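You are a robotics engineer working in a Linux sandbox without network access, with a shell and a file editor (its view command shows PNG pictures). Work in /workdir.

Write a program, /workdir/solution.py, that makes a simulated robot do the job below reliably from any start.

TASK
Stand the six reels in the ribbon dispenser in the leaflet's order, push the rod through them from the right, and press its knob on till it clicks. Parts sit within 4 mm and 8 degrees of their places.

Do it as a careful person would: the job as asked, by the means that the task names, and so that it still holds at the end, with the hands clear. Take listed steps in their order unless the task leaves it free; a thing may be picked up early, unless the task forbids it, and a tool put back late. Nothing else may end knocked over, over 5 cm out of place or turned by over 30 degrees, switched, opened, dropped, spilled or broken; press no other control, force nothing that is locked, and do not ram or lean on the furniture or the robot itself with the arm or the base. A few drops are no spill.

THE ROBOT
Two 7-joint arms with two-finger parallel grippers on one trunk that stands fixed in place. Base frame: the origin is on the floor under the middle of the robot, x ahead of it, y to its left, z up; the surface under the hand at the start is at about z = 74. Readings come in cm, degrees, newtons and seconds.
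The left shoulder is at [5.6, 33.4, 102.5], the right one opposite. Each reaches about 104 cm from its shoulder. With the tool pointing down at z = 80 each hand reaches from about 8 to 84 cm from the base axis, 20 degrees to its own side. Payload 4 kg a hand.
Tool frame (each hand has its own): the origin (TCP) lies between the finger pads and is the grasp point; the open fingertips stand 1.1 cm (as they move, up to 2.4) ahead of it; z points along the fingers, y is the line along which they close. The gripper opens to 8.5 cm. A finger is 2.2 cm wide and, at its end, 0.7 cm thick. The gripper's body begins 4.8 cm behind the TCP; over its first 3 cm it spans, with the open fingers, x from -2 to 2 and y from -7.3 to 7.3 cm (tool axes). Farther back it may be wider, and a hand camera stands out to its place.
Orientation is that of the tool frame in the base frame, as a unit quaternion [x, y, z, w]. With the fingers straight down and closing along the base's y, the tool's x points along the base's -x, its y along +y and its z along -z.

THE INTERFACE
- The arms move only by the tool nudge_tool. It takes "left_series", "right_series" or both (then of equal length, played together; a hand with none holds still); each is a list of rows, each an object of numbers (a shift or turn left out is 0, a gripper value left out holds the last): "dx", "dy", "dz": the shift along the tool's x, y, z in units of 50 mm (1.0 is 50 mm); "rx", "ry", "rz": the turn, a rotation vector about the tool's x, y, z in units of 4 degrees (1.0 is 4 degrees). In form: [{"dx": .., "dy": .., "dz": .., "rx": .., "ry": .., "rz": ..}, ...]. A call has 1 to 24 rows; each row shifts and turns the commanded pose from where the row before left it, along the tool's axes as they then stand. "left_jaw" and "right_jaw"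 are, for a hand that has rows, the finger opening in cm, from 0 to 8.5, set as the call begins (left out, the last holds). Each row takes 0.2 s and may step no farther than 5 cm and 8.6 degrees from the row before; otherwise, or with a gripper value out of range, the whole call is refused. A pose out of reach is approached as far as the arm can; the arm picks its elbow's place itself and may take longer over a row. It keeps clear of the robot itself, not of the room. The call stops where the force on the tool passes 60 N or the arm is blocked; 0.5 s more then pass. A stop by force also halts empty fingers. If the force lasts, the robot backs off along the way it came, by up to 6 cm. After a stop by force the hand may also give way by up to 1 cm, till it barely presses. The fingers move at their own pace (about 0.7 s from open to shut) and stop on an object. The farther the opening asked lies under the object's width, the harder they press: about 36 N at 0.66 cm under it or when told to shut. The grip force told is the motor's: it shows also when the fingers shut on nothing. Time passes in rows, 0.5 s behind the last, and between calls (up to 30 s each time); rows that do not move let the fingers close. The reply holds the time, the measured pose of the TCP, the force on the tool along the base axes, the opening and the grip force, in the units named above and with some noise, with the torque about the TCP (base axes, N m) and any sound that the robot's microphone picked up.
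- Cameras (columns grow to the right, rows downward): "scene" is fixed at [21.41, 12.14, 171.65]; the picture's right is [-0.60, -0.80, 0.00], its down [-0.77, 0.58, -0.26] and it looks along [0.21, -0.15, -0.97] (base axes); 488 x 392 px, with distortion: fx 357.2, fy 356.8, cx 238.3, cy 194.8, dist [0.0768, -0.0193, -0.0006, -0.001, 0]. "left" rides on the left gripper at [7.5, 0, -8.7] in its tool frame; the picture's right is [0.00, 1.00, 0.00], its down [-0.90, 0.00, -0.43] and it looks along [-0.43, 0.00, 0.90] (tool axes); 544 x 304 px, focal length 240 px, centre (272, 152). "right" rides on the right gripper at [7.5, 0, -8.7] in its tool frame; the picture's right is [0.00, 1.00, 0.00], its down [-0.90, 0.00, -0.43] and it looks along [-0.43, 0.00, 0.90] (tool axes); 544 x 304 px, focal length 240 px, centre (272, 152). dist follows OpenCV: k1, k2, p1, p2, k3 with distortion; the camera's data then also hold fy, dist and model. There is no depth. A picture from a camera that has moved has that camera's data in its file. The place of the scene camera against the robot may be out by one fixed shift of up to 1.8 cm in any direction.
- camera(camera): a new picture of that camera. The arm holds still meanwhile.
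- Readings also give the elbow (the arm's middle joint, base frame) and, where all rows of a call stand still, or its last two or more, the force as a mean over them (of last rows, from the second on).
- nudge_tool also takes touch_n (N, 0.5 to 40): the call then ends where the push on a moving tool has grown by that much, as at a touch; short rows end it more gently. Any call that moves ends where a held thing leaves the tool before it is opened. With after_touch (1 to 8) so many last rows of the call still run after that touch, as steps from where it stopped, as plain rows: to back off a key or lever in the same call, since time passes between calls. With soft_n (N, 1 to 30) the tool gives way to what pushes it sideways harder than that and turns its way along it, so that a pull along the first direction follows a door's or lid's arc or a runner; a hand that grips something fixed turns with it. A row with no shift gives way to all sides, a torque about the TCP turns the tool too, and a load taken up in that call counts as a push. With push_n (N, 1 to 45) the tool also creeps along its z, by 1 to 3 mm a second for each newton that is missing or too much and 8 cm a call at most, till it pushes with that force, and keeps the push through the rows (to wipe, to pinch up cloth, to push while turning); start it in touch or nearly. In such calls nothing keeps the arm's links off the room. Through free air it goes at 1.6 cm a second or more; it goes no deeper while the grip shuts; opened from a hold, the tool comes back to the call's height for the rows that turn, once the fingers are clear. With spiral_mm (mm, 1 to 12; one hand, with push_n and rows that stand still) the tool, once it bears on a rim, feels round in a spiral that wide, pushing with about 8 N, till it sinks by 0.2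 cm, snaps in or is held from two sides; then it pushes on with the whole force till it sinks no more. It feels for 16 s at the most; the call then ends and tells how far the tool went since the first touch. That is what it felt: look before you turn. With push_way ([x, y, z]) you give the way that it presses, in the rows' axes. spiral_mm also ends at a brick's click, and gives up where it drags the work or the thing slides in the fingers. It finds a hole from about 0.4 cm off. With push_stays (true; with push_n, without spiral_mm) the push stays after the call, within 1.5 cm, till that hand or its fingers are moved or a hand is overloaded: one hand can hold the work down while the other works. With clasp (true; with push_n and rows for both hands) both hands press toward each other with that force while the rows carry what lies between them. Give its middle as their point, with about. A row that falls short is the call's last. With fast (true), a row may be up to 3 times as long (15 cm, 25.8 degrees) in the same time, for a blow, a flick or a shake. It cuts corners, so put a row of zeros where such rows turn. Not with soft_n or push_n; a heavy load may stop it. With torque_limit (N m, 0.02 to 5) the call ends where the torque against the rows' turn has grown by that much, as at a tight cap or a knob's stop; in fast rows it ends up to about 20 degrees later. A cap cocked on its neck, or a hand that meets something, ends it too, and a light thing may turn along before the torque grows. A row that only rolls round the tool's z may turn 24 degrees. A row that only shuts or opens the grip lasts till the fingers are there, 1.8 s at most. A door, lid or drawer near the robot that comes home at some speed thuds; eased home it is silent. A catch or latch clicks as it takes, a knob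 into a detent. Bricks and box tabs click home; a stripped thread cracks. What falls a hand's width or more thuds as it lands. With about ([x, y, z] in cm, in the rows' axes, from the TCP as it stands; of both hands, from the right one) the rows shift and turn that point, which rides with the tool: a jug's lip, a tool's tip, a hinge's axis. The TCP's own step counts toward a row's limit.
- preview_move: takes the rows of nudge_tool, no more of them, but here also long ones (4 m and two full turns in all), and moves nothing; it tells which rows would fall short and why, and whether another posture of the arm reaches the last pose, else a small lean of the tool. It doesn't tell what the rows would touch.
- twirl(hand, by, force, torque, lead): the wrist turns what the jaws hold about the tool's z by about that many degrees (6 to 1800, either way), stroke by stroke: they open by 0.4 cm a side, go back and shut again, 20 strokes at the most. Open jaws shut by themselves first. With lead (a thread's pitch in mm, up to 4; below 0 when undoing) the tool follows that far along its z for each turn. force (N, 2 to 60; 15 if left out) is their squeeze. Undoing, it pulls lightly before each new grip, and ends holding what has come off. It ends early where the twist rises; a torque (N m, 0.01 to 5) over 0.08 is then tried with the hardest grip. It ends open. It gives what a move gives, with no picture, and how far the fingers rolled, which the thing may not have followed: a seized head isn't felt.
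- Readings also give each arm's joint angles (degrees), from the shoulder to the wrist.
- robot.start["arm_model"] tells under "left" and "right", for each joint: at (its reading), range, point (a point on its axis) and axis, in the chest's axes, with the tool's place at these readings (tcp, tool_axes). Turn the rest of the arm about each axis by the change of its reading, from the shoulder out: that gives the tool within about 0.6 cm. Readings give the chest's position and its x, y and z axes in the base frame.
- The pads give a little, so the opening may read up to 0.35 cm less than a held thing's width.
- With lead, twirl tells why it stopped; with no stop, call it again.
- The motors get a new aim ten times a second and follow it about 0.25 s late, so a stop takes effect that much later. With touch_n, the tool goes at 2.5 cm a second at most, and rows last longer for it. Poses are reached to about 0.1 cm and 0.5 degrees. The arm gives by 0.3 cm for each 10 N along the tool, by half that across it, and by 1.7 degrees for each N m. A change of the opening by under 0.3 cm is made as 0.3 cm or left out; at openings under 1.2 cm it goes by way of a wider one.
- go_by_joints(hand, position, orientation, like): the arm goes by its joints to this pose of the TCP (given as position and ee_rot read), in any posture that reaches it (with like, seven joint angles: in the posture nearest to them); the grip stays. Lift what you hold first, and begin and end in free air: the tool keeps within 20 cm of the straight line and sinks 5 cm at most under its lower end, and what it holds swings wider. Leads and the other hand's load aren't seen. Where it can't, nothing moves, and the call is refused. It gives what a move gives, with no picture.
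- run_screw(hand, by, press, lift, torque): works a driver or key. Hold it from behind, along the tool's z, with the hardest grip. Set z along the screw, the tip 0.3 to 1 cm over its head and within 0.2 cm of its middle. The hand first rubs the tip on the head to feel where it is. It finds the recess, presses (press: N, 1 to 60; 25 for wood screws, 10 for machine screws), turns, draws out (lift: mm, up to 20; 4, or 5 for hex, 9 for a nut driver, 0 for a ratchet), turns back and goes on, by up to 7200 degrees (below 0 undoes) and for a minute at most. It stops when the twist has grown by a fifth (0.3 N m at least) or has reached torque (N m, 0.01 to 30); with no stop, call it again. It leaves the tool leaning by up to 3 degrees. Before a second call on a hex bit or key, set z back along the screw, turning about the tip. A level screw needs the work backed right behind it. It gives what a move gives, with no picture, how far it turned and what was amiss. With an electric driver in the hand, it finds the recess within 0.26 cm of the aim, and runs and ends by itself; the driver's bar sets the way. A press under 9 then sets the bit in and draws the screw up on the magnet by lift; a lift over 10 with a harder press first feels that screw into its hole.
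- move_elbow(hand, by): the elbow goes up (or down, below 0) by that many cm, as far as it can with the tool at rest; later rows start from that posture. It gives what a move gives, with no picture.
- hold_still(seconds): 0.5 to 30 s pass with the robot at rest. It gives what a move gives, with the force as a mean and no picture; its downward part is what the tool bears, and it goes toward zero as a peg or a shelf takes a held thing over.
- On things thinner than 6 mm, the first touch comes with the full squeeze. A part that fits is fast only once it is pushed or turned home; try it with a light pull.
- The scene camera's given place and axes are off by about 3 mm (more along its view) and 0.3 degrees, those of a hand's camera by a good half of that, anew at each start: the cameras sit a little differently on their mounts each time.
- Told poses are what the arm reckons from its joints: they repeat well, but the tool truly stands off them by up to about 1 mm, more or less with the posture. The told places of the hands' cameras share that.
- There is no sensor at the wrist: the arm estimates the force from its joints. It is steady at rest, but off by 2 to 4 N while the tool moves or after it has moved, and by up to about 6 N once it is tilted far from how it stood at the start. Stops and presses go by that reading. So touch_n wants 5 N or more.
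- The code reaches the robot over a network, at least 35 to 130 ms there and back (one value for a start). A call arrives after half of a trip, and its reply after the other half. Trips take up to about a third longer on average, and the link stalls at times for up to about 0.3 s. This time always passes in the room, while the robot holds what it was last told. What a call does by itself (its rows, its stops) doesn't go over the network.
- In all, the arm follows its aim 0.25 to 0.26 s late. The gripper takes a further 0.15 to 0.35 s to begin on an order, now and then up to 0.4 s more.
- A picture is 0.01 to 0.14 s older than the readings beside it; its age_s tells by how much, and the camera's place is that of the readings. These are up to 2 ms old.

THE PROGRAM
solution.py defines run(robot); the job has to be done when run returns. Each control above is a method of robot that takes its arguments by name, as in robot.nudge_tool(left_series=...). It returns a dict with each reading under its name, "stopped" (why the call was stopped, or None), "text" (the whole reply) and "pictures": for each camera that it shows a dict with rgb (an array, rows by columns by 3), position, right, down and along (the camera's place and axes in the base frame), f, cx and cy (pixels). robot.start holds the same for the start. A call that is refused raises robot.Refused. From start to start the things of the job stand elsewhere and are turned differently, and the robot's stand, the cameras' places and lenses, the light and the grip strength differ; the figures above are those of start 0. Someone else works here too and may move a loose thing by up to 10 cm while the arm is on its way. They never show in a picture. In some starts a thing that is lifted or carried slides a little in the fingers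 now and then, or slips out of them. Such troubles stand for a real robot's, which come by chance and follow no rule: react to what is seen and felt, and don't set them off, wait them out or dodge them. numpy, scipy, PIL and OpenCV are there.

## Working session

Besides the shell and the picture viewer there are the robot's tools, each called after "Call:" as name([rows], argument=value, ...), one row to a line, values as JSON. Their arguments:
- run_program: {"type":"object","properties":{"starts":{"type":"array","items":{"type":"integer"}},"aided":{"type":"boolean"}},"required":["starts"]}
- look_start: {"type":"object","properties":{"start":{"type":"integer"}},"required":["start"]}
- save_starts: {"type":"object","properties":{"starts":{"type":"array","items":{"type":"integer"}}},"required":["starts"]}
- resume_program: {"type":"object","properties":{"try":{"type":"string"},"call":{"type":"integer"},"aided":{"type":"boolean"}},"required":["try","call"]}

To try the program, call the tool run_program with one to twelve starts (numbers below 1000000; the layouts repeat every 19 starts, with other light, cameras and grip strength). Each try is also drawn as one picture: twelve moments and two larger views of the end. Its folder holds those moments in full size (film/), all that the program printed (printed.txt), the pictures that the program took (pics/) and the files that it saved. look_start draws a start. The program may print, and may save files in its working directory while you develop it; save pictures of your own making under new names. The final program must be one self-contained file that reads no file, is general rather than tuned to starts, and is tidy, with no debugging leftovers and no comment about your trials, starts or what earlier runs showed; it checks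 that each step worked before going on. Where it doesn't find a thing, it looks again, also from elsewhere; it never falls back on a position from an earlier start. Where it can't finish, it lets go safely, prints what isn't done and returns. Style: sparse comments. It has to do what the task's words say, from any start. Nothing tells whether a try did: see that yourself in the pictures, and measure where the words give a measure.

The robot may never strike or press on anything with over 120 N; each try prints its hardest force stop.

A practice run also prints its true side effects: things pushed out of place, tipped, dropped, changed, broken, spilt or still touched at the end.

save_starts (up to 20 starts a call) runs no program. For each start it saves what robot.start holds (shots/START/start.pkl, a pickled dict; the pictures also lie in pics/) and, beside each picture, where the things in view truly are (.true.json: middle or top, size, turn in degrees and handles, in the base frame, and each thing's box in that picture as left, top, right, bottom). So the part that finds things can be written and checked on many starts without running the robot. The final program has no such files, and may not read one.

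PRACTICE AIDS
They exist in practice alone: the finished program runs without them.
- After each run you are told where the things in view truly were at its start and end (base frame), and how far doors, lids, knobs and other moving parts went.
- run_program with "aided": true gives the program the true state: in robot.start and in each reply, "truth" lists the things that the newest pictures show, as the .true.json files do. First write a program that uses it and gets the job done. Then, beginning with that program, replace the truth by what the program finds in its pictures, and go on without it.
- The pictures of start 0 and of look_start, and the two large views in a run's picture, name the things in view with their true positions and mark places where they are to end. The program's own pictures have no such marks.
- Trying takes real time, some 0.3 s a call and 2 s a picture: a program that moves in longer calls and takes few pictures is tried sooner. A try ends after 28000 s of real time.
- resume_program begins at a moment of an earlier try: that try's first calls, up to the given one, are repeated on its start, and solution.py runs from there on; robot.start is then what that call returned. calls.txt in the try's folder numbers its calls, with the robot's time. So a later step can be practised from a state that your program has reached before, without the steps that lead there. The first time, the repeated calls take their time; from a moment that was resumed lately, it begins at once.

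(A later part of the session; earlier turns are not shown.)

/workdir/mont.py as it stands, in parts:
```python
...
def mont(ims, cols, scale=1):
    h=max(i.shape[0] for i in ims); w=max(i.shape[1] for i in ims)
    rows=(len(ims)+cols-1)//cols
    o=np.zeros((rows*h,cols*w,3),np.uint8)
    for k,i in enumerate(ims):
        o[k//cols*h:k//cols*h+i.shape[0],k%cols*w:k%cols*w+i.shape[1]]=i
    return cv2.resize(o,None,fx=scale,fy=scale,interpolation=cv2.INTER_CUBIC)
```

View /workdir/pics/m1.png

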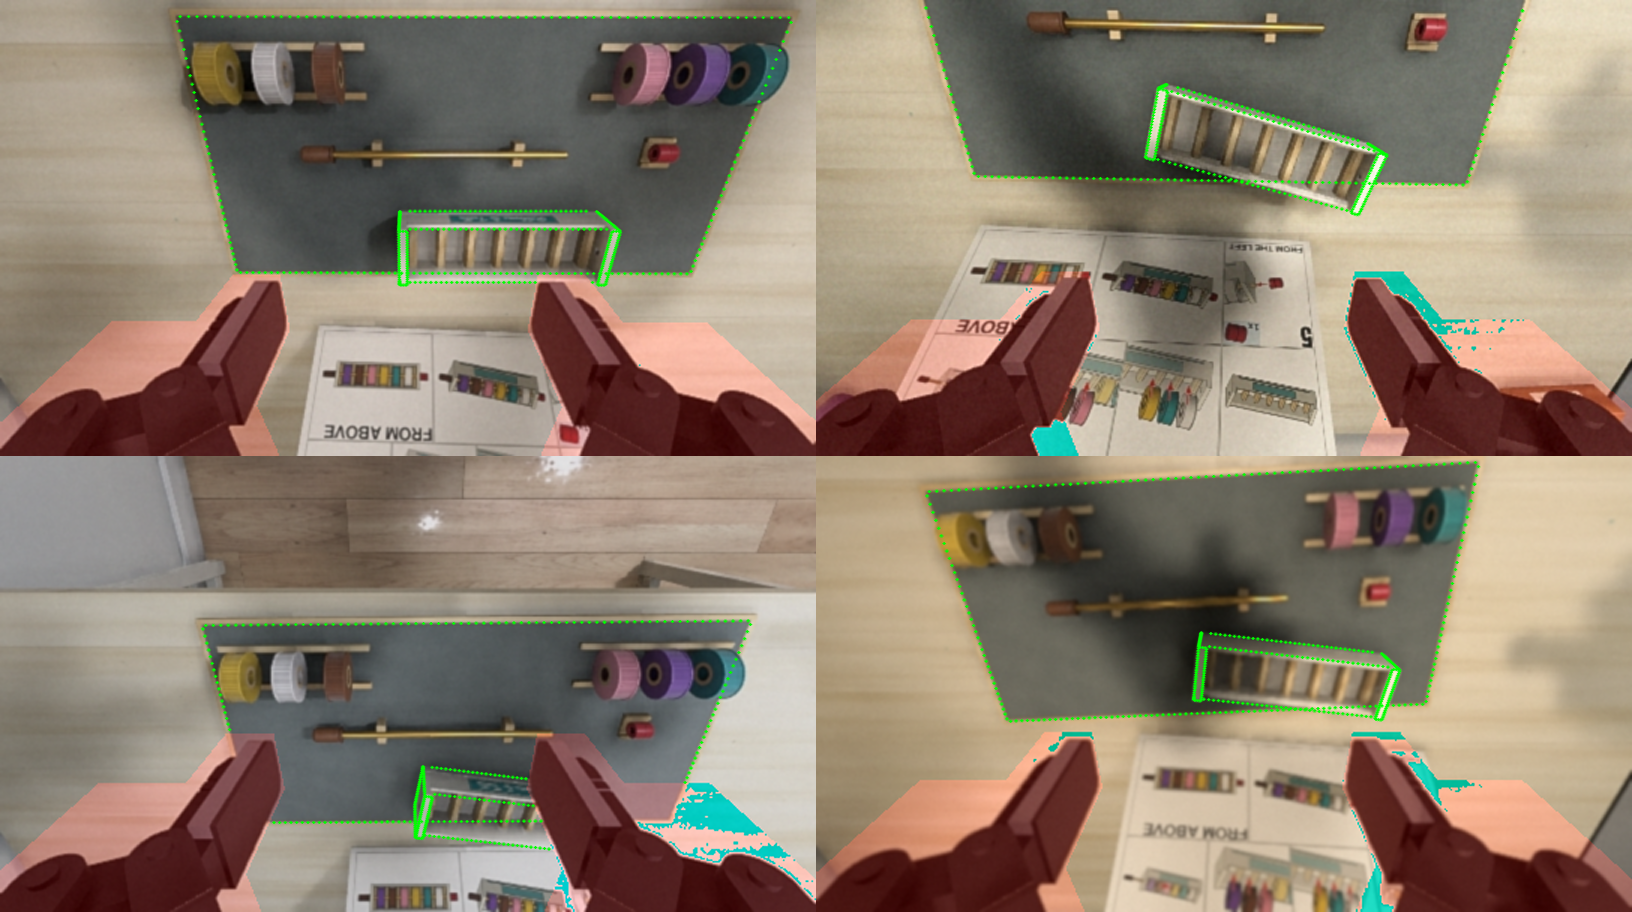

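```bash
cd /workdir && ls -la . src runs && cat src/a_vision.py
```

```text
.:
total 72
drwxr-xr-x  7 agent agent 4096 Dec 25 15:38 .
drwxr-xr-x 22 root  root  4096 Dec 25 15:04 ..
-rw-r--r--  1 agent agent 2684 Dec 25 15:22 base.py
-rw-r--r--  1 agent agent 2558 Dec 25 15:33 colstat.py
-rw-r--r--  1 agent agent 5672 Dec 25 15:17 meas.py
-rw-r--r--  1 agent agent 2827 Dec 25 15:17 meas2.py
-rw-r--r--  1 agent agent 1309 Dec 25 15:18 meas3.py
-rw-r--r--  1 agent agent 1986 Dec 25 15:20 meas4.py
-rw-r--r--  1 agent agent  392 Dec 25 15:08 mont.py
drwxr-xr-x  2 agent agent 4096 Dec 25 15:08 pics
drwxr-xr-x  6 agent agent 4096 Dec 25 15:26 runs
drwxr-xr-x 41 agent agent 4096 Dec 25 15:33 shots
-rw-r--r--  1 agent agent 3933 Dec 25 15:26 solution.py
drwxr-xr-x  2 agent agent 4096 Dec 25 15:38 src
drwxr-xr-x  3 agent agent 4096 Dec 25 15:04 start0
-rw-r--r--  1 agent agent 2285 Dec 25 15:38 t1.py
-rw-r--r--  1 agent agent  855 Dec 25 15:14 zoom.py

runs:
total 24
drwxr-xr-x 6 agent agent 4096 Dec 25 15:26 .
drwxr-xr-x 7 agent agent 4096 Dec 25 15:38 ..
drwxr-xr-x 4 agent agent 4096 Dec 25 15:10 002_start1
drwxr-xr-x 4 agent agent 4096 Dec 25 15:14 003_start1
drwxr-xr-x 4 agent agent 4096 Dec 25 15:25 004_start0
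drwxr-xr-x 3 agent agent 4096 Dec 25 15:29 005_start0

src:
total 28
drwxr-xr-x 2 agent agent  4096 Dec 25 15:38 .
drwxr-xr-x 7 agent agent  4096 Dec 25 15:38 ..
-rw-r--r-- 1 agent agent 16958 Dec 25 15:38 a_vision.py
"""Stand six reels in a ribbon dispenser, push the rod through and press its knob on.

Lengths are in cm, angles in degrees, poses are 4 x 4 matrices. Every part has its own
y along its axis; the dispenser's y points to the left and its origin lies between its holes.
"""
import itertools

import cv2
import numpy as np
from scipy.spatial.transform import Rotation

X, Y, Z = np.eye(3)
TABLE_Z = 74.0
BOARD_HEIGHT = 0.6
HOLE_HEIGHT, HALF_LENGTH, HALF_WIDTH, WALL = 3.9, 11.7, 3.4, 0.9
SLOT_PITCH = 3.4
REEL_RADIUS, REEL_WIDTH = 2.7, 2.0
SHAFT_LENGTH, HANDLE_LENGTH = 24.6, 3.4
KNOB_LENGTH = 2.2

# Colour classes as (least hue, most hue, least saturation, most saturation) in log chroma,
# taken against the board's mat.
TINTS = {
    "teal": (150, 200, 0.22, 9), "purple": (40, 75, 0.3, 9), "pink": (2, 33, 0.24, 0.62),
    "red": (-14, 17, 0.62, 9), "brown": (-43, -14, 0.24, 0.8), "yellow": (-86, -65, 0.46, 9),
    "brass": (-84, -55, 0.3, 9),
}
WHITE_CHROMA = (0.07, 0.02)


def unit(v):
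    return v / np.maximum(np.linalg.norm(v, axis=-1, keepdims=True), 1e-9)


def shift(x=0.0, y=0.0, z=0.0):
    pose = np.eye(4)
    pose[:3, 3] = x, y, z
    return pose


def spin(rotvec):
    pose = np.eye(4)
    pose[:3, :3] = Rotation.from_rotvec(rotvec, degrees=True).as_matrix()
    return pose


def placed(point, yaw=0.0, rise=0.0):
    return shift(*point) @ spin(Z * yaw) @ spin(X * rise)


def carry(pose, points):
    return np.asarray(points, float) @ pose[:3, :3].T + pose[:3, 3]


def inverse(pose):
    return np.linalg.inv(pose)


def origin(pose):
    return pose[:3, 3].copy()


def yaw_of(pose):
    return np.degrees(np.arctan2(-pose[0, 1], pose[1, 1]))


def rise_of(pose):
    return np.degrees(np.arcsin(np.clip(pose[2, 1], -1, 1)))


def wrap(angle, middle=0.0, period=360.0):
    return (angle - middle + period / 2) % period - period / 2 + middle


def rotvec_of(pose):
    return Rotation.from_matrix(pose[:3, :3]).as_rotvec(degrees=True)


def ramp(value, width):
    return np.clip(value / width + 0.5, 0, 1)


class Box:
    def __init__(self, low, high):
        self.low, self.high = np.minimum(low, high), np.maximum(low, high)
        self.corners = np.array(list(itertools.product(*zip(self.low, self.high))))

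    def blocks(self, points, eye):
        way = eye - points + 1e-9
        a, b = (self.low + 0.03 - points) / way, (self.high - 0.03 - points) / way
        return np.minimum(a, b).max(1).clip(0) < np.maximum(a, b).min(1).clip(None, 1)


class Lines:
    """Straight edges. With a tint they bound a patch of that colour around `centre`."""

    def __init__(self, segments, spacing, tint=None, centre=(0, 0, 0)):
        self.tint, self.centre = tint, np.array(centre, float)
        points, tangents = [], []
        for a, b in np.array(segments, float):
            count = max(2, round(np.linalg.norm(b - a) / spacing))
            points.append(a + np.outer((np.arange(count) + 0.5) / count, b - a))
            tangents.append(np.tile(unit(b - a), (count, 1)))
        self.points, self.tangents = np.vstack(points), np.vstack(tangents)

    def outline(self, eye):
        return self.points, self.tangents


class Cylinder:
    def __init__(self, radius, start, end, tint=None, rims=(0, 1)):
        self.radius, self.ends, self.tint, self.rims = radius, (start, end), tint, rims
        self.centre = Y * (start + end) / 2
        angles = np.linspace(0, 2 * np.pi, int(16 + 16 * radius), endpoint=False)
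        self.ring = np.stack([np.cos(angles), 0 * angles, np.sin(angles)], 1)
        self.corners = np.vstack([self.ring * radius + Y * y for y in self.ends])

    def outline(self, eye):
        """The silhouette as seen from `eye`."""
        points, tangents = [], []
        facing = self.ring @ eye > self.radius
        for k in self.rims:
            cap_seen = (eye[1] - self.ends[k]) * (2 * k - 1) > 0
            ring = self.ring[facing != cap_seen]
            points.append(ring * self.radius + Y * self.ends[k])
            tangents.append(np.cross(ring, Y))
        distance = np.hypot(eye[0], eye[2])
        if distance > self.radius:
            length = self.ends[1] - self.ends[0]
            along = np.linspace(self.ends[0] + 0.3, self.ends[1] - 0.3, int(5 + 2.5 * length))
            for side in (1, -1):
                angle = np.arctan2(eye[2], eye[0]) + side * np.arccos(self.radius / distance)
                points.append(np.outer(along, Y) + self.radius * np.array([np.cos(angle), 0, np.sin(angle)]))
                tangents.append(np.tile(Y, (len(along), 1)))
        return np.vstack(points), np.vstack(tangents)

    def blocks(self, points, eye):
        way = eye - points + 1e-9
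        a, b = ((y - points[:, 1]) / way[:, 1] for y in (self.ends[0] + 0.03, self.ends[1] - 0.03))
        first, last = np.minimum(a, b).clip(0), np.maximum(a, b).clip(None, 1)
        flat, flat_way = points[:, ::2], way[:, ::2]
        nearest = np.clip(-(flat * flat_way).sum(1) / (flat_way ** 2).sum(1), first, last)
        return (first < last) & (np.linalg.norm(flat + flat_way * nearest[:, None], axis=1) < self.radius - 0.03)


class Shape:
    def __init__(self, parts, solids=None):
        self.parts, self.solids = parts, parts if solids is None else solids


def dispenser_shape():
    w, outer, inner = HALF_WIDTH, HALF_LENGTH, HALF_LENGTH - WALL
    foot, side, top = -HOLE_HEIGHT, 1.05, 1.6
    ends, sides, solids = [], [], [Box((-w, -outer, foot), (w, outer, -REEL_RADIUS))]
    for s in (1, -1):
        ends += [[(-w, s * y, z), (w, s * y, z)] for y, z in ((outer, top), (inner, top), (outer, foot))]
        for r in (1, -1):
            ends += [[(r * w, s * inner, top), (r * w, s * outer, top)],
                     [(r * w, s * outer, foot), (r * w, s * outer, top)]]
        sides += [[(s * w, -inner, z), (s * w, inner, z)] for z in (side, foot)]
        solids += [Box((-w, s * inner, foot), (w, s * outer, top)), Box((s * 3.0, -outer, foot), (s * w, outer, side))]
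    return Shape([Lines(ends, 0.3), Lines(sides, 0.6)], solids)


def board_shape():
    corners = [(14.4 * x, 29.4 * y, 0) for x, y in ((1, 1), (1, -1), (-1, -1), (-1, 1), (1, 1))]
    return Shape([Lines(list(zip(corners, corners[1:])), 0.8, "dark")], [])


def pads_shape():
    """The outline of the fully open finger pads, in the tool frame."""
    inner, half, tip, corner, outer, root = 4.258, 1.066, 1.111, 0.934, 4.93, -2.608
    edges = np.array([
        [(-half, inner, -2.4), (-half, inner, 0.5)], [(-0.6, inner, tip), (0.6, inner, tip)],
        [(1.0, inner + 0.1, corner), (1.0, inner + 0.6, corner)], [(half, outer, 0.25), (half, outer, 0.7)],
        [(-half, inner + 0.1, root), (-half, inner + 0.4, root)]])
    return Shape([Lines(edges * (1, s, 1), 0.12, "dark", (0, s * 4.6, -0.8)) for s in (1, -1)], [])


def reel_shape(tint):
    return Shape([Cylinder(REEL_RADIUS, -REEL_WIDTH / 2, REEL_WIDTH / 2, tint)])


def shaft_shape(tint):
    return Shape([Cylinder(0.4, -SHAFT_LENGTH, -0.1, tint, rims=(1,))])


DISPENSER, BOARD, PADS = dispenser_shape(), board_shape(), pads_shape()
KNOB = Shape([Cylinder(1.0, -KNOB_LENGTH / 2, KNOB_LENGTH / 2, "red")])
# The rod's origin is its tip.
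ROD = Shape(shaft_shape("brass").parts + [Cylinder(0.88, -SHAFT_LENGTH - HANDLE_LENGTH, -SHAFT_LENGTH, "brown")])
MOUNT = shift(7.51, 0, -8.68) @ spin(Y * -25.5) @ spin(Z * 90)


def fingertip(opening):
    """How far the fingertips stand ahead of the TCP."""
    return np.sqrt(5.7 ** 2 - (opening / 2 - 0.62) ** 2) - 3.3


class View:
    """A hand camera's picture, with the camera's pose."""

    def __init__(self, picture, tool, mount, opening, mat_chroma=(0, 0)):
        self.tool, self.eye = tool, tool @ mount
        self.focal, self.middle = picture["f"], np.array([picture["cx"], picture["cy"]]) - 0.5
        raw = np.asarray(picture["rgb"], np.float32)
        self.rgb = cv2.GaussianBlur(raw, (0, 0), 0.6)
        self.log = np.log(cv2.GaussianBlur(raw, (0, 0), 0.8) + 4)
        self.chroma = self.log[..., ::2] - self.log[..., 1:2] - np.float32(mat_chroma)
        self.maps = {}
        self.free = np.ones(raw.shape[:2], np.uint8)
        half, tip = opening / 2, fingertip(opening)
        for s in (1, -1):
            finger = Box((-1.1, s * half, tip - 3.8), (1.1, s * (half + 1.4), tip))
            knuckle = Box((-1.5, s * (half + 0.4), tip - 5.0), (1.7, s * (half + 2.9), tip - 3.0))
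            link = Box((-1.5, s * 1.5, -7.0), (2.0, s * 6.8, -6.0))
            self.hide(carry(tool, finger.corners))
            self.hide(carry(tool, np.vstack([knuckle.corners, link.corners])))

    def project(self, points):
        local = carry(inverse(self.eye), points)
        return local[..., :2] / np.maximum(local[..., 2:], 0.5) * self.focal + self.middle

    def on_level(self, pixel, z):
        ray = self.eye[:3, :3] @ np.append((np.array(pixel) - self.middle) / self.focal, 1)
        return origin(self.eye) + ray * (z - self.eye[2, 3]) / min(ray[2], -0.05)

    def cover(self, points):
        mask = np.zeros_like(self.free)
        hull = cv2.convexHull(np.round(self.project(points).clip(-4000, 4000) * 8).astype(np.int32))
        return cv2.fillConvexPoly(mask, hull, 1, shift=3)

    def hide(self, points):
        self.free[cv2.dilate(self.cover(points), np.ones((3, 3))) > 0] = 0

    def sample(self, image, pixels, border=cv2.BORDER_REPLICATE):
        pixels = np.float32(pixels if pixels.ndim == 3 else pixels[:, None])
        return cv2.remap(image, pixels, None, cv2.INTER_LINEAR, borderMode=border)

    def shows(self, pixels):
        inside = ((pixels > 2) & (pixels < np.array(self.free.shape[::-1]) - 3)).all(1)
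        return inside & (self.sample(self.free, pixels)[:, 0] > 0)

    def map(self, tint):
        """How much each pixel belongs to a colour class, from 0 to 1."""
        if tint not in self.maps:
            if tint == "dark":
                found = 1 - self.rgb.mean(2) / np.percentile(self.rgb, 90)
            elif tint == "white":
                off = np.linalg.norm(cv2.GaussianBlur(self.chroma, (0, 0), 0.8) - np.float32(WHITE_CHROMA), axis=2)
                light = self.log.mean(2)
                found = ramp(0.048 - off, 0.03) * ramp(light - np.median(light) + 0.55, 0.3)
            else:
                low, high, least, most = TINTS[tint]
                saturation = np.linalg.norm(self.chroma, axis=2)
                hue = wrap(np.degrees(np.arctan2(self.chroma[..., 1], self.chroma[..., 0])), (low + high) / 2)
                found = (ramp(np.minimum(hue - low, high - hue), 8)
                         * ramp(saturation - least, 0.6 * least) * ramp(most - saturation, 0.1))
            self.maps[tint] = np.float32(found)
        return self.maps[tint]

    def edges(self, tint, pixels, normals, reach):
        """The offset to the best edge along each normal, and whether there is one."""
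        steps = np.arange(-reach - 0.75, reach + 0.76, 0.25)
        line = pixels[:, None] + normals[:, None] * steps[:, None]
        aside = (normals[:, ::-1] * (1, -1))[:, None]
        image = self.map(tint) if tint else self.rgb
        profile = sum(self.sample(image, line + k * aside) for k in (-1, 0, 1)) / 3
        drop = profile[:, :-6] - profile[:, 6:]
        if not tint:
            drop = 2.5 * np.linalg.norm(drop, axis=2) / (profile.mean((1, 2))[:, None] + 30)
        steps = steps[3:-3]
        inner = drop[:, 1:-1]
        peaks = (inner >= drop[:, :-2]) & (inner > drop[:, 2:])
        merit = peaks * inner * (1 - 0.5 * (steps[1:-1] / reach) ** 2)
        rows, best = np.arange(len(drop)), merit.argmax(1) + 1
        a, b, c = (drop[rows, best + k] for k in (-1, 0, 1))
        offset = steps[best] + 0.125 * (a - c) / np.minimum(a - 2 * b + c, -1e-6)
        return offset, merit.max(1) > 0.1


def seen_outline(view, shape, part, pose, blockers=()):
    """Visible outline points of a part: world points, pixels and outward pixel normals."""
    points, tangents = part.outline(carry(inverse(pose), origin(view.eye)))
    ahead, points = carry(pose, points + 0.01 * tangents), carry(pose, points)
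    pixels = view.project(points)
    normals = unit(view.project(ahead) - pixels)[:, ::-1] * (1, -1)
    normals[((pixels - view.project(carry(pose, part.centre))) * normals).sum(1) < 0] *= -1
    seen = view.shows(pixels)
    for other, other_pose in [(shape, pose), *blockers]:
        back = inverse(other_pose)
        for solid in other.solids:
            seen &= ~solid.blocks(carry(back, points), carry(back, origin(view.eye)))
    return points[seen], pixels[seen], normals[seen]


def fit(views, shape, pose, freedom, reaches=(4, 3, 2, 1.5), about=None, blockers=()):
    """Fit a shape's outline to the pictures' edges.

    `freedom` tells how far it may be expected to shift along and turn round the axes of the frame
    `about`. Returns the pose and the share of the visible outline that lies on an edge.
    """
    about = shift(*origin(pose)) if about is None else about
    stiffness = np.diag(1 / np.maximum(freedom, 1e-4) ** 2)
    moved, support = np.zeros(6), 0.0
    for reach in reaches:
        slopes, offsets, count = [], [], 0
        for view, part in itertools.product(views, shape.parts):
            points, pixels, normals = seen_outline(view, shape, part, pose, blockers)
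            if not len(points):
                continue
            offset, found = view.edges(part.tint, pixels, normals, reach)
            pull = np.stack([((view.project(points + 0.01 * axis) - pixels) * normals).sum(1) * 100
                             for axis in about[:3, :3].T], 1)
            twist = np.radians(np.cross(carry(inverse(about), points), pull))
            slopes.append(np.hstack([pull, twist])[found])
            offsets.append(offset[found])
            count += len(points)
        if count < 12:
            return pose, 0.0
        slopes, offsets, step = np.vstack(slopes), np.concatenate(offsets), np.zeros(6)
        for scale in np.array([1, 0.6, 0.35, 0.25]) * reach:
            weighted = slopes.T / (1 + ((offsets - slopes @ step) / scale) ** 2)
            step = np.linalg.solve(weighted @ slopes + stiffness, weighted @ offsets - stiffness @ moved)
        moved += step
        pose = about @ shift(*step[:3]) @ spin(step[3:]) @ inverse(about) @ pose
        support = np.sum(abs(offsets - slopes @ step) < 0.5 * reach) / count
    return pose, support


def scan(views, shape, centre, reach, yaws, cell=0.25, keep=4):
    """Search a level area for a shape's top outline; returns the likeliest poses, best first."""
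    groups = {}
    for part in shape.parts:
        points, tangents = part.outline(Z * 1e4)
        for point, tangent in zip(points, tangents):
            across = int(abs(tangent[0]) > 0.7)
            if point[2] > -1 and abs(tangent[2]) < 0.7:
                sign = np.sign((point - part.centre)[across])
                groups.setdefault((part.tint, round(point[2] * 2) / 2, across), []).append((*point[:2], sign))
    size = np.ceil(abs(np.vstack(list(groups.values()))[:, :2]).max(0) / cell).astype(int) + 1
    span = round(reach / cell)
    grid = np.dstack(np.meshgrid(*(np.arange(-n, n + 1) * cell for n in size + span), indexing="ij"))
    found = []
    for yaw in yaws:
        frame, total = placed(centre, yaw), 0
        for view, ((tint, z, across), members) in itertools.product(views, groups.items()):
            pixels = view.project(carry(frame, np.dstack([grid, np.full(grid.shape[:2], z)])))
            plan = cv2.GaussianBlur(view.sample(view.map(tint) if tint else view.rgb, pixels), (0, 0), 0.8)
            slope = [cv2.Sobel(plan, -1, k, 1 - k, ksize=1) for k in (across, 1 - across)]
            if tint:
                edge = -np.clip(slope[0] * 5, -1, 1)
            else:
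                own, other = (np.linalg.norm(s, axis=2) / (plan.mean(2) + 30) for s in slope)
                edge = (own - other) / (own + other + 0.25)
            edge *= view.sample(view.free, pixels, cv2.BORDER_CONSTANT)
            kernel = np.zeros(2 * size + 1, np.float32)
            for x, y, sign in members:
                kernel[round(x / cell) + size[0], round(y / cell) + size[1]] += sign if tint else 1
            total = total + cv2.filter2D(edge, -1, kernel)[size[0]:-size[0], size[1]:-size[1]]
        best = np.array(np.unravel_index(total.argmax(), total.shape))
        found.append((total.max(), frame @ shift(*(best - span) * cell)))
    return [pose for _, pose in sorted(found, key=lambda item: -item[0])[:keep]]


def blobs(view, tint, least_area, allowed=1):
    """Patches of a colour, largest first, as (mask, centre pixel)."""
    mask = np.uint8(view.map(tint) > 0.5) & view.free & allowed
    count, labels, stats, centres = cv2.connectedComponentsWithStats(mask)
    order = sorted(range(1, count), key=lambda k: -stats[k, cv2.CC_STAT_AREA])
    return [(labels == k, centres[k]) for k in order if stats[k, cv2.CC_STAT_AREA] >= least_area]
```

```bash
cd /workdir && cat t1.py base.py solution.py mont.py zoom.py
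```

```text
import sys,time,pickle; sys.path.insert(0,'src')
from a_vision import *
from mont import mont
import json
np.set_printoptions(suppress=True,precision=2,linewidth=170)
def truth(i):
    T={}
    for c in ['scene','left','right']:
        for t in json.load(open(f'shots/{i}/pics/000_{c}.true.json'))['things']: T[t['name']]=t
    d=np.array(T['teal tulle reel']['centre'])-np.array(T['yellow satin reel']['centre'])
    return T,np.degrees(np.arctan2(d[1],d[0]))-90
def toolof(s,h):
    T=shift(*s[h+'_position']); T[:3,:3]=Rotation.from_quat(s[h+'_ee_rot']).as_matrix(); return T
def calib(pic,op=8.53):
    v=View(pic,np.eye(4),MOUNT,op); v.free[:]=1
    p,sup=fit([v],PADS,np.eye(4),[.12,.12,.17,.1,.1,.1],(8,6,4,3,2,1.5),about=MOUNT)
    return inverse(p)@MOUNT,sup
def draw(v,items,s=2,mask=False):
    im=v.rgb[:,:,::-1].clip(0,255).astype(np.uint8).copy()
    if mask: im[v.free==0,2]+=50
    im=cv2.resize(im,None,fx=s,fy=s,interpolation=cv2.INTER_CUBIC)
    for sh,pose,*bl in items:
        for part in sh.parts:
            for q in seen_outline(v,sh,part,pose,*bl)[1]: cv2.circle(im,tuple(((q+.5)*s*16).astype(int)),16,(0,255,0),-1,cv2.LINE_AA,4)
    return im
if __name__=='__main__':
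  ims=[];A=[]
  for i in range(39):
    s=pickle.load(open(f'shots/{i}/start.pkl','rb'))
    try: T,a=truth(i)
    except KeyError: continue
    h='right'; M,sup=calib(s['pictures'][h]); d=inverse(MOUNT)@M
    v=View(s['pictures'][h],toolof(s,h),M,8.53)
    t=time.time(); c=scan([v],BOARD,(48,-10,74.6),30,np.arange(-20,21,2),.4,1)[0]; b,sb=fit([v],BOARD,c,[1,1,.7,0,0,2]); t1=time.time()
    cs=scan([v],DISPENSER,origin(b)+[4,0,3.9],26,np.arange(-40,41,2.5)); t2=time.time()
    D,sd=max((fit([v],DISPENSER,c,[.5,.5,.15,0,0,2]) for c in cs),key=lambda r:r[1])
    e=origin(D)-T['ribbon dispenser']['centre']-[0,0,1.2]; A.append(np.r_[e,origin(b)-T['reel project board']['centre']+[0,0,.7]])
    print(i,'cal',origin(d),round(sup,2),'board',A[-1][3:],round(yaw_of(b)-a,1),round(sb,2),'disp',e,round(wrap(yaw_of(D)-T['ribbon dispenser']['yaw']-90,0,180),1),round(sd,2),'t',round(t1-t,1),round(t2-t1,1),round(time.time()-t2,1))
    ims.append(draw(v,[(BOARD,b),(DISPENSER,D)],1.5,True))
  print(np.median(A,0),np.std(A,0))
  cv2.imwrite('pics/m1.png',mont([ims[k] for k in (0,3,7,8)],2))
import numpy as np
from scipy.spatial.transform import Rotation as Rot
DOWN=np.array([[-1.,0,0],[0,1,0],[0,0,-1]])
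def rz(a): return Rot.from_euler('z',a,degrees=True).as_matrix()
def ry(a): return Rot.from_euler('y',a,degrees=True).as_matrix()
def rx(a): return Rot.from_euler('x',a,degrees=True).as_matrix()
def ori(yaw,tilt=0): return rz(yaw)@ry(tilt)@DOWN
class B:
    def __init__(s,robot): s.r=robot; s.s=robot.start; s.T={}; s.upd(s.s)
    def upd(s,r):
        for t in r.get('truth',[]) or []: s.T[t['name']]=t
    def pose(s,h): return np.array(s.s[h+'_position'],float),Rot.from_quat(s.s[h+'_ee_rot']).as_matrix()
    def ang(s,h):
        R=s.pose(h)[1]; yaw=np.degrees(np.arctan2(-R[0,1],R[1,1]))
        c=-135 if h=='right' else 135
        yaw=(yaw-c+180)%360-180+c
        z=rz(-yaw)@R[:,2]
        return yaw,np.degrees(np.arctan2(-z[0],-z[2]))
    def rows(s,h,p,yaw,tilt,step=4.5):
        p0,R0=s.pose(h); y0,t0=s.ang(h)
        n=int(max(1,np.ceil(np.linalg.norm(p-p0)/step),np.ceil(np.hypot(yaw-y0,tilt-t0)/7.5)))
        out=[];Rc=R0
        for i in range(1,n+1):
            Rn=ori(y0+(yaw-y0)*i/n,t0+(tilt-t0)*i/n)
            d=Rc.T@(p-p0)/n/5; w=np.degrees(Rot.from_matrix(Rc.T@Rn).as_rotvec())/4
            out.append(dict(zip(['dx','dy','dz','rx','ry','rz'],map(float,[*d,*w]))))
            Rc=Rn
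        return out
    def go(s,h,p,yaw=None,tilt=0,jaw=None,step=4.5,**k):
        p=np.array(p,float)
        if yaw is None: yaw=s.ang(h)[0]
        rows=s.rows(h,p,yaw,tilt,step)
        while rows:
            a={h+'_series':rows[:24]}; rows=rows[24:]
            if jaw is not None: a[h+'_jaw']=jaw
            s.s=s.r.nudge_tool(**a,**k)
            if s.s['stopped']: print('STOP',s.s['stopped']); break
        s.show(h,p,ori(yaw,tilt))
    def show(s,h,p=None,R=None):
        q,Q=s.pose(h)
        snd=[l for l in s.s['text'].split('\n') if not l.startswith(('left','right','chest','time'))]
        print(h,'at',q,'err',None if p is None else (q-p).round(2),'rot',None if R is None else np.degrees(Rot.from_matrix(Q@R.T).as_rotvec()).round(2),'F',s.s[h+'_force'],'open',s.s[h+'_opening'],s.s[h+'_grasp_force'],'j7',s.s[h+'_joint angles'][6],'el',s.s[h+'_elbow'],snd)
    def jaw(s,h,w):
        s.s=s.r.nudge_tool(**{h+'_series':[{}],h+'_jaw':w}); s.show(h)
    def still(s,h,t=1):
        s.s=s.r.hold_still(seconds=t); s.show(h); print('   torque',s.s[h+'_ft_torque'])
    def cam(s,c):
        r=s.r.camera(camera=c); s.upd(r); return r
    def look(s,h,target,yaw,tilt,dist):
        R=ori(yaw,tilt)
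        al=R@np.array([-0.431,0,0.9024]); c=np.array(target)-al*dist
        s.go(h,c-R@np.array([7.5,0,-8.7]),yaw,tilt); return s.cam(h)
import numpy as np
from scipy.spatial.transform import Rotation as Rot
DOWN=np.array([[-1.,0,0],[0,1,0],[0,0,-1]])
def rz(a): return Rot.from_euler('z',a,degrees=True).as_matrix()
def ry(a): return Rot.from_euler('y',a,degrees=True).as_matrix()
def rx(a): return Rot.from_euler('x',a,degrees=True).as_matrix()
def ori(yaw,tilt=0): return rz(yaw)@ry(tilt)@DOWN
class B:
    def __init__(s,robot): s.r=robot; s.s=robot.start; s.T={}; s.upd(s.s)
    def upd(s,r):
        for t in r.get('truth',[]) or []: s.T[t['name']]=t
    def pose(s,h): return np.array(s.s[h+'_position'],float),Rot.from_quat(s.s[h+'_ee_rot']).as_matrix()
    def ang(s,h):
        R=s.pose(h)[1]; yaw=np.degrees(np.arctan2(-R[0,1],R[1,1]))
        c=-135 if h=='right' else 135
        yaw=(yaw-c+180)%360-180+c
        z=rz(-yaw)@R[:,2]
        return yaw,np.degrees(np.arctan2(-z[0],-z[2]))
    def rows(s,h,p,yaw,tilt,step=4.5):
        p0,R0=s.pose(h); y0,t0=s.ang(h)
        n=int(max(1,np.ceil(np.linalg.norm(p-p0)/step),np.ceil(np.hypot(yaw-y0,tilt-t0)/7.5)))
        out=[];Rc=R0
        for i in range(1,n+1):
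            Rn=ori(y0+(yaw-y0)*i/n,t0+(tilt-t0)*i/n)
            d=Rc.T@(p-p0)/n/5; w=np.degrees(Rot.from_matrix(Rc.T@Rn).as_rotvec())/4
            out.append(dict(zip(['dx','dy','dz','rx','ry','rz'],map(float,[*d,*w]))))
            Rc=Rn
        return out
    def go(s,h,p,yaw=None,tilt=0,jaw=None,step=4.5,**k):
        p=np.array(p,float)
        if yaw is None: yaw=s.ang(h)[0]
        rows=s.rows(h,p,yaw,tilt,step)
        while rows:
            a={h+'_series':rows[:24]}; rows=rows[24:]
            if jaw is not None: a[h+'_jaw']=jaw
            s.s=s.r.nudge_tool(**a,**k)
            if s.s['stopped']: print('STOP',s.s['stopped']); break
        s.show(h,p,ori(yaw,tilt))
    def show(s,h,p=None,R=None):
        q,Q=s.pose(h)
        snd=[l for l in s.s['text'].split('\n') if not l.startswith(('left','right','chest','time'))]
        print(h,'at',q,'err',None if p is None else (q-p).round(2),'rot',None if R is None else np.degrees(Rot.from_matrix(Q@R.T).as_rotvec()).round(2),'F',s.s[h+'_force'],'open',s.s[h+'_opening'],s.s[h+'_grasp_force'],'j7',s.s[h+'_joint angles'][6],'el',s.s[h+'_elbow'],snd)
    def jaw(s,h,w):
        s.s=s.r.nudge_tool(**{h+'_series':[{}],h+'_jaw':w}); s.show(h)
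    def still(s,h,t=1):
        s.s=s.r.hold_still(seconds=t); s.show(h); print('   torque',s.s[h+'_ft_torque'])
    def cam(s,c):
        r=s.r.camera(camera=c); s.upd(r); return r
    def look(s,h,target,yaw,tilt,dist):
        R=ori(yaw,tilt)
        al=R@np.array([-0.431,0,0.9024]); c=np.array(target)-al*dist
        s.go(h,c-R@np.array([7.5,0,-8.7]),yaw,tilt); return s.cam(h)
def run(robot):
    b=B(robot); T=b.T; h='right'
    np.set_printoptions(suppress=True,linewidth=160)
    R=ori(-270,-25); p0=np.array([55.4,-45.08,79.32])
    tip=R.T@np.array([0,26.9,-.82])
    def err(p):
        q,Q=b.pose(h); return (q-p).round(2),np.degrees(Rot.from_matrix(Q@R.T).as_rotvec()).round(2),(q+Q@tip-p-R@tip).round(2)
    def step(d,w,n=1,z=0):
        q,Q=b.pose(h); d=Q.T@d/5/n; w=Q.T@w/4/n
        b.s=robot.nudge_tool(right_series=[dict(zip(['dx','dy','dz','rx','ry','rz'],map(float,[*d,*w])))]*n+[{}]*z)
    print(err(p0))
    for gain,z in((1,0),(.5,0),(1,5),(.5,5)):
        step(np.array([0,-3,0]),np.zeros(3),3); step(np.array([0,3,0]),np.zeros(3),3,z)
        print('gain',gain,z,err(p0))
        for i in range(6):
            e=err(p0); step(-e[0]*gain,-e[1]*gain,1,z); print('   ',err(p0))
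    for i in range(5):
        b.s=robot.hold_still(seconds=1); print('still',err(p0))
    p=p0.copy()
    for i in range(8):
        step(np.array([0,-.3,0]),np.zeros(3)); p[1]-=.3; print('back',err(p))
    for i in range(8):
        step(np.array([0,.3,0]),np.zeros(3)); p[1]+=.3; print('fwd',err(p))
    print('translation only')
    for i in range(6):
        e=err(p0); step(-e[2]*.7,np.zeros(3),1,2); print('   ',err(p0))
import sys, numpy as np, cv2, pickle
def mont(ims, cols, scale=1):
    h=max(i.shape[0] for i in ims); w=max(i.shape[1] for i in ims)
    rows=(len(ims)+cols-1)//cols
    o=np.zeros((rows*h,cols*w,3),np.uint8)
    for k,i in enumerate(ims):
        o[k//cols*h:k//cols*h+i.shape[0],k%cols*w:k%cols*w+i.shape[1]]=i
    return cv2.resize(o,None,fx=scale,fy=scale,interpolation=cv2.INTER_CUBIC)
import cv2, numpy as np, json
def load(f):
    f=f[:-4] if f.endswith('.png') else f
    c=json.load(open(f+'.json')); c={k:(np.array(v) if isinstance(v,list) else v) for k,v in c.items()}
    c['rgb']=cv2.imread(f+'.png')[:,:,::-1].copy(); return c
def zoom(f,x0,y0,x1,y1,s=6,gamma=0.7,grid=10):
    im=cv2.imread(f) if isinstance(f,str) else f
    c=im[y0:y1,x0:x1].astype(np.float32)/255
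    c=(cv2.resize(c,None,fx=s,fy=s,interpolation=cv2.INTER_CUBIC).clip(0,1)**gamma*255).astype(np.uint8)
    if grid:
      for x in range((x0+grid-1)//grid*grid,x1,grid):
        X=int((x-x0+.5)*s); cv2.line(c,(X,0),(X,8),(0,255,0),1); cv2.putText(c,str(x),(X-10,20),0,.35,(0,255,0))
      for y in range((y0+grid-1)//grid*grid,y1,grid):
        Y=int((y-y0+.5)*s); cv2.line(c,(0,Y),(8,Y),(0,255,0),1); cv2.putText(c,str(y),(10,Y+4),0,.35,(0,255,0))
    return c
```

View /workdir/start0/pics/000_scene.png

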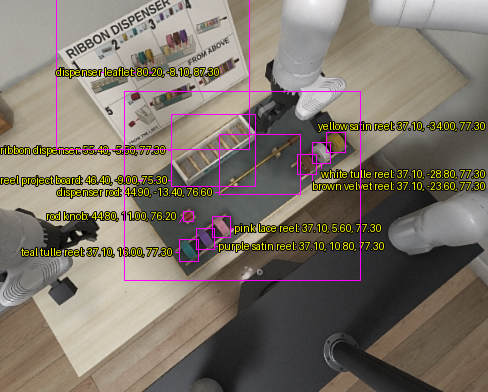

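View /workdir/start0/pics/000_right.png

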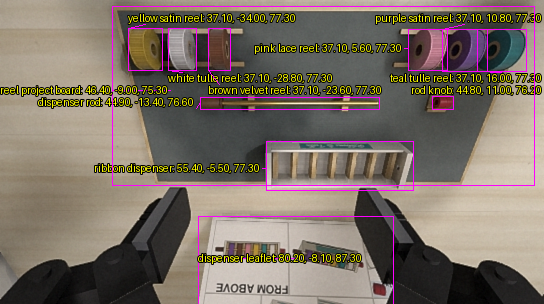

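```bash
cd /workdir && ls runs/004_start0 runs/004_start0/pics runs/003_start1/pics runs/002_start1/pics && tail -40 runs/004_start0/calls.txt | cut -c1-200
```

```text
runs/002_start1/pics:
000_left.json
000_left.png
000_right.json
000_right.png
000_scene.json
000_scene.png
003_right.json
003_right.png
005_right.json
005_right.png
008_right.json
008_right.png
012_right.json
012_right.png
015_right.json
015_right.png
019_right.json
019_right.png
024_left.json
024_left.png
027_left.json
027_left.png
032_left.json
032_left.png
033_scene.json
033_scene.png

runs/003_start1/pics:
000_left.json
000_left.png
000_right.json
000_right.png
000_scene.json
000_scene.png
002_right.json
002_right.png
014_right.json
014_right.png
017_right.json
017_right.png
019_right.json
019_right.png
021_right.json
021_right.png
024_right.json
024_right.png
026_right.json
026_right.png
028_right.json
028_right.png
031_right.json
031_right.png
033_right.json
033_right.png
035_right.json
035_right.png
037_right.json
037_right.png
044_right.json
044_right.png
046_right.json
046_right.png
061_right.json
061_right.png
062_scene.json
062_scene.png

runs/004_start0:
calls.txt
film
film.png
pics
printed.txt
solution.py

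runs/004_start0/pics:
000_left.json
000_left.png
000_right.json
000_right.png
000_scene.json
000_scene.png
004_right.json
004_right.png
008_right.json
008_right.png
011_right.json
011_right.png
014_right.json
014_right.png
020_right.json
020_right.png
024_left.json
024_left.png
027_left.json
027_left.png
031_left.json
031_left.png
033_left.json
033_left.png
039_left.json
039_left.png
043_right.json
043_right.png
046_right.json
046_right.png
050_right.json
050_right.png
052_right.json
052_right.png
058_right.json
058_right.png
062_left.json
062_left.png
066_left.json
066_left.png
069_left.json
069_left.png
072_left.json
072_left.png
078_left.json
078_left.png
082_right.json
082_right.png
085_right.json
085_right.png
089_right.json
089_right.png
091_right.json
091_right.png
097_right.json
097_right.png
101_left.json
101_left.png
104_left.json
104_left.png
108_left.json
108_left.png
110_left.json
110_left.png
116_left.json
116_left.png
120_right.json
120_right.png
124_right.json
124_right.png
126_right.json
126_right.png
129_right.json
129_right.png
131_right.json
131_right.png
133_right.json
133_right.png
136_right.json
136_right.png
139_right.json
139_right.png
142_left.json
142_left.png
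144_left.json
144_left.png
146_left.json
146_left.png
147_scene.json
147_scene.png
84 108.3 s camera
85 109.8 s nudge_tool
86 111.1 s nudge_tool
87 111.2 s camera
88 113.2 s nudge_tool
89 114.6 s nudge_tool
90 114.7 s camera
91 117.5 s nudge_tool
92 117.6 s camera
93 120.3 s nudge_tool
94 121.8 s nudge_tool
95 123.0 s nudge_tool
96 124.6 s nudge_tool
97 124.7 s camera
98 128.3 s nudge_tool
99 130.7 s nudge_tool
100 130.8 s camera
101 136.2 s nudge_tool
102 139.4 s nudge_tool
103 139.6 s camera
104 141.3 s nudge_tool
105 141.4 s camera
106 143.6 s nudge_tool
107 143.7 s camera
108 144.9 s nudge_tool
109 145.0 s camera
110 146.2 s nudge_tool
111 146.3 s camera
112 156.9 s hold_still
113 157.0 s camera
114 159.6 s nudge_tool
115 161.4 s nudge_tool
116 161.5 s camera
117 165.7 s nudge_tool
118 165.8 s camera
119 167.5 s nudge_tool
120 167.6 s camera
121 170.8 s nudge_tool
122 170.9 s camera
123 171.0 s camera
```

```bash
cd /workdir && python3 -c "
import cv2,glob
from mont import mont
fs=sorted(glob.glob('runs/004_start0/pics/*.png'))
fs=[f for f in fs if 'scene' not in f and '/000' not in f]
def L(f):
    im=cv2.imread(f); cv2.putText(im,f.split('/')[-1][:-4],(5,15),0,.5,(0,255,255)); return im
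cv2.imwrite('pics/m1.png',mont([L(f) for f in fs[:12]],3))
cv2.imwrite('pics/m2.png',mont([L(f) for f in fs[-12:]],3))
"
```

```text
(no output)
```

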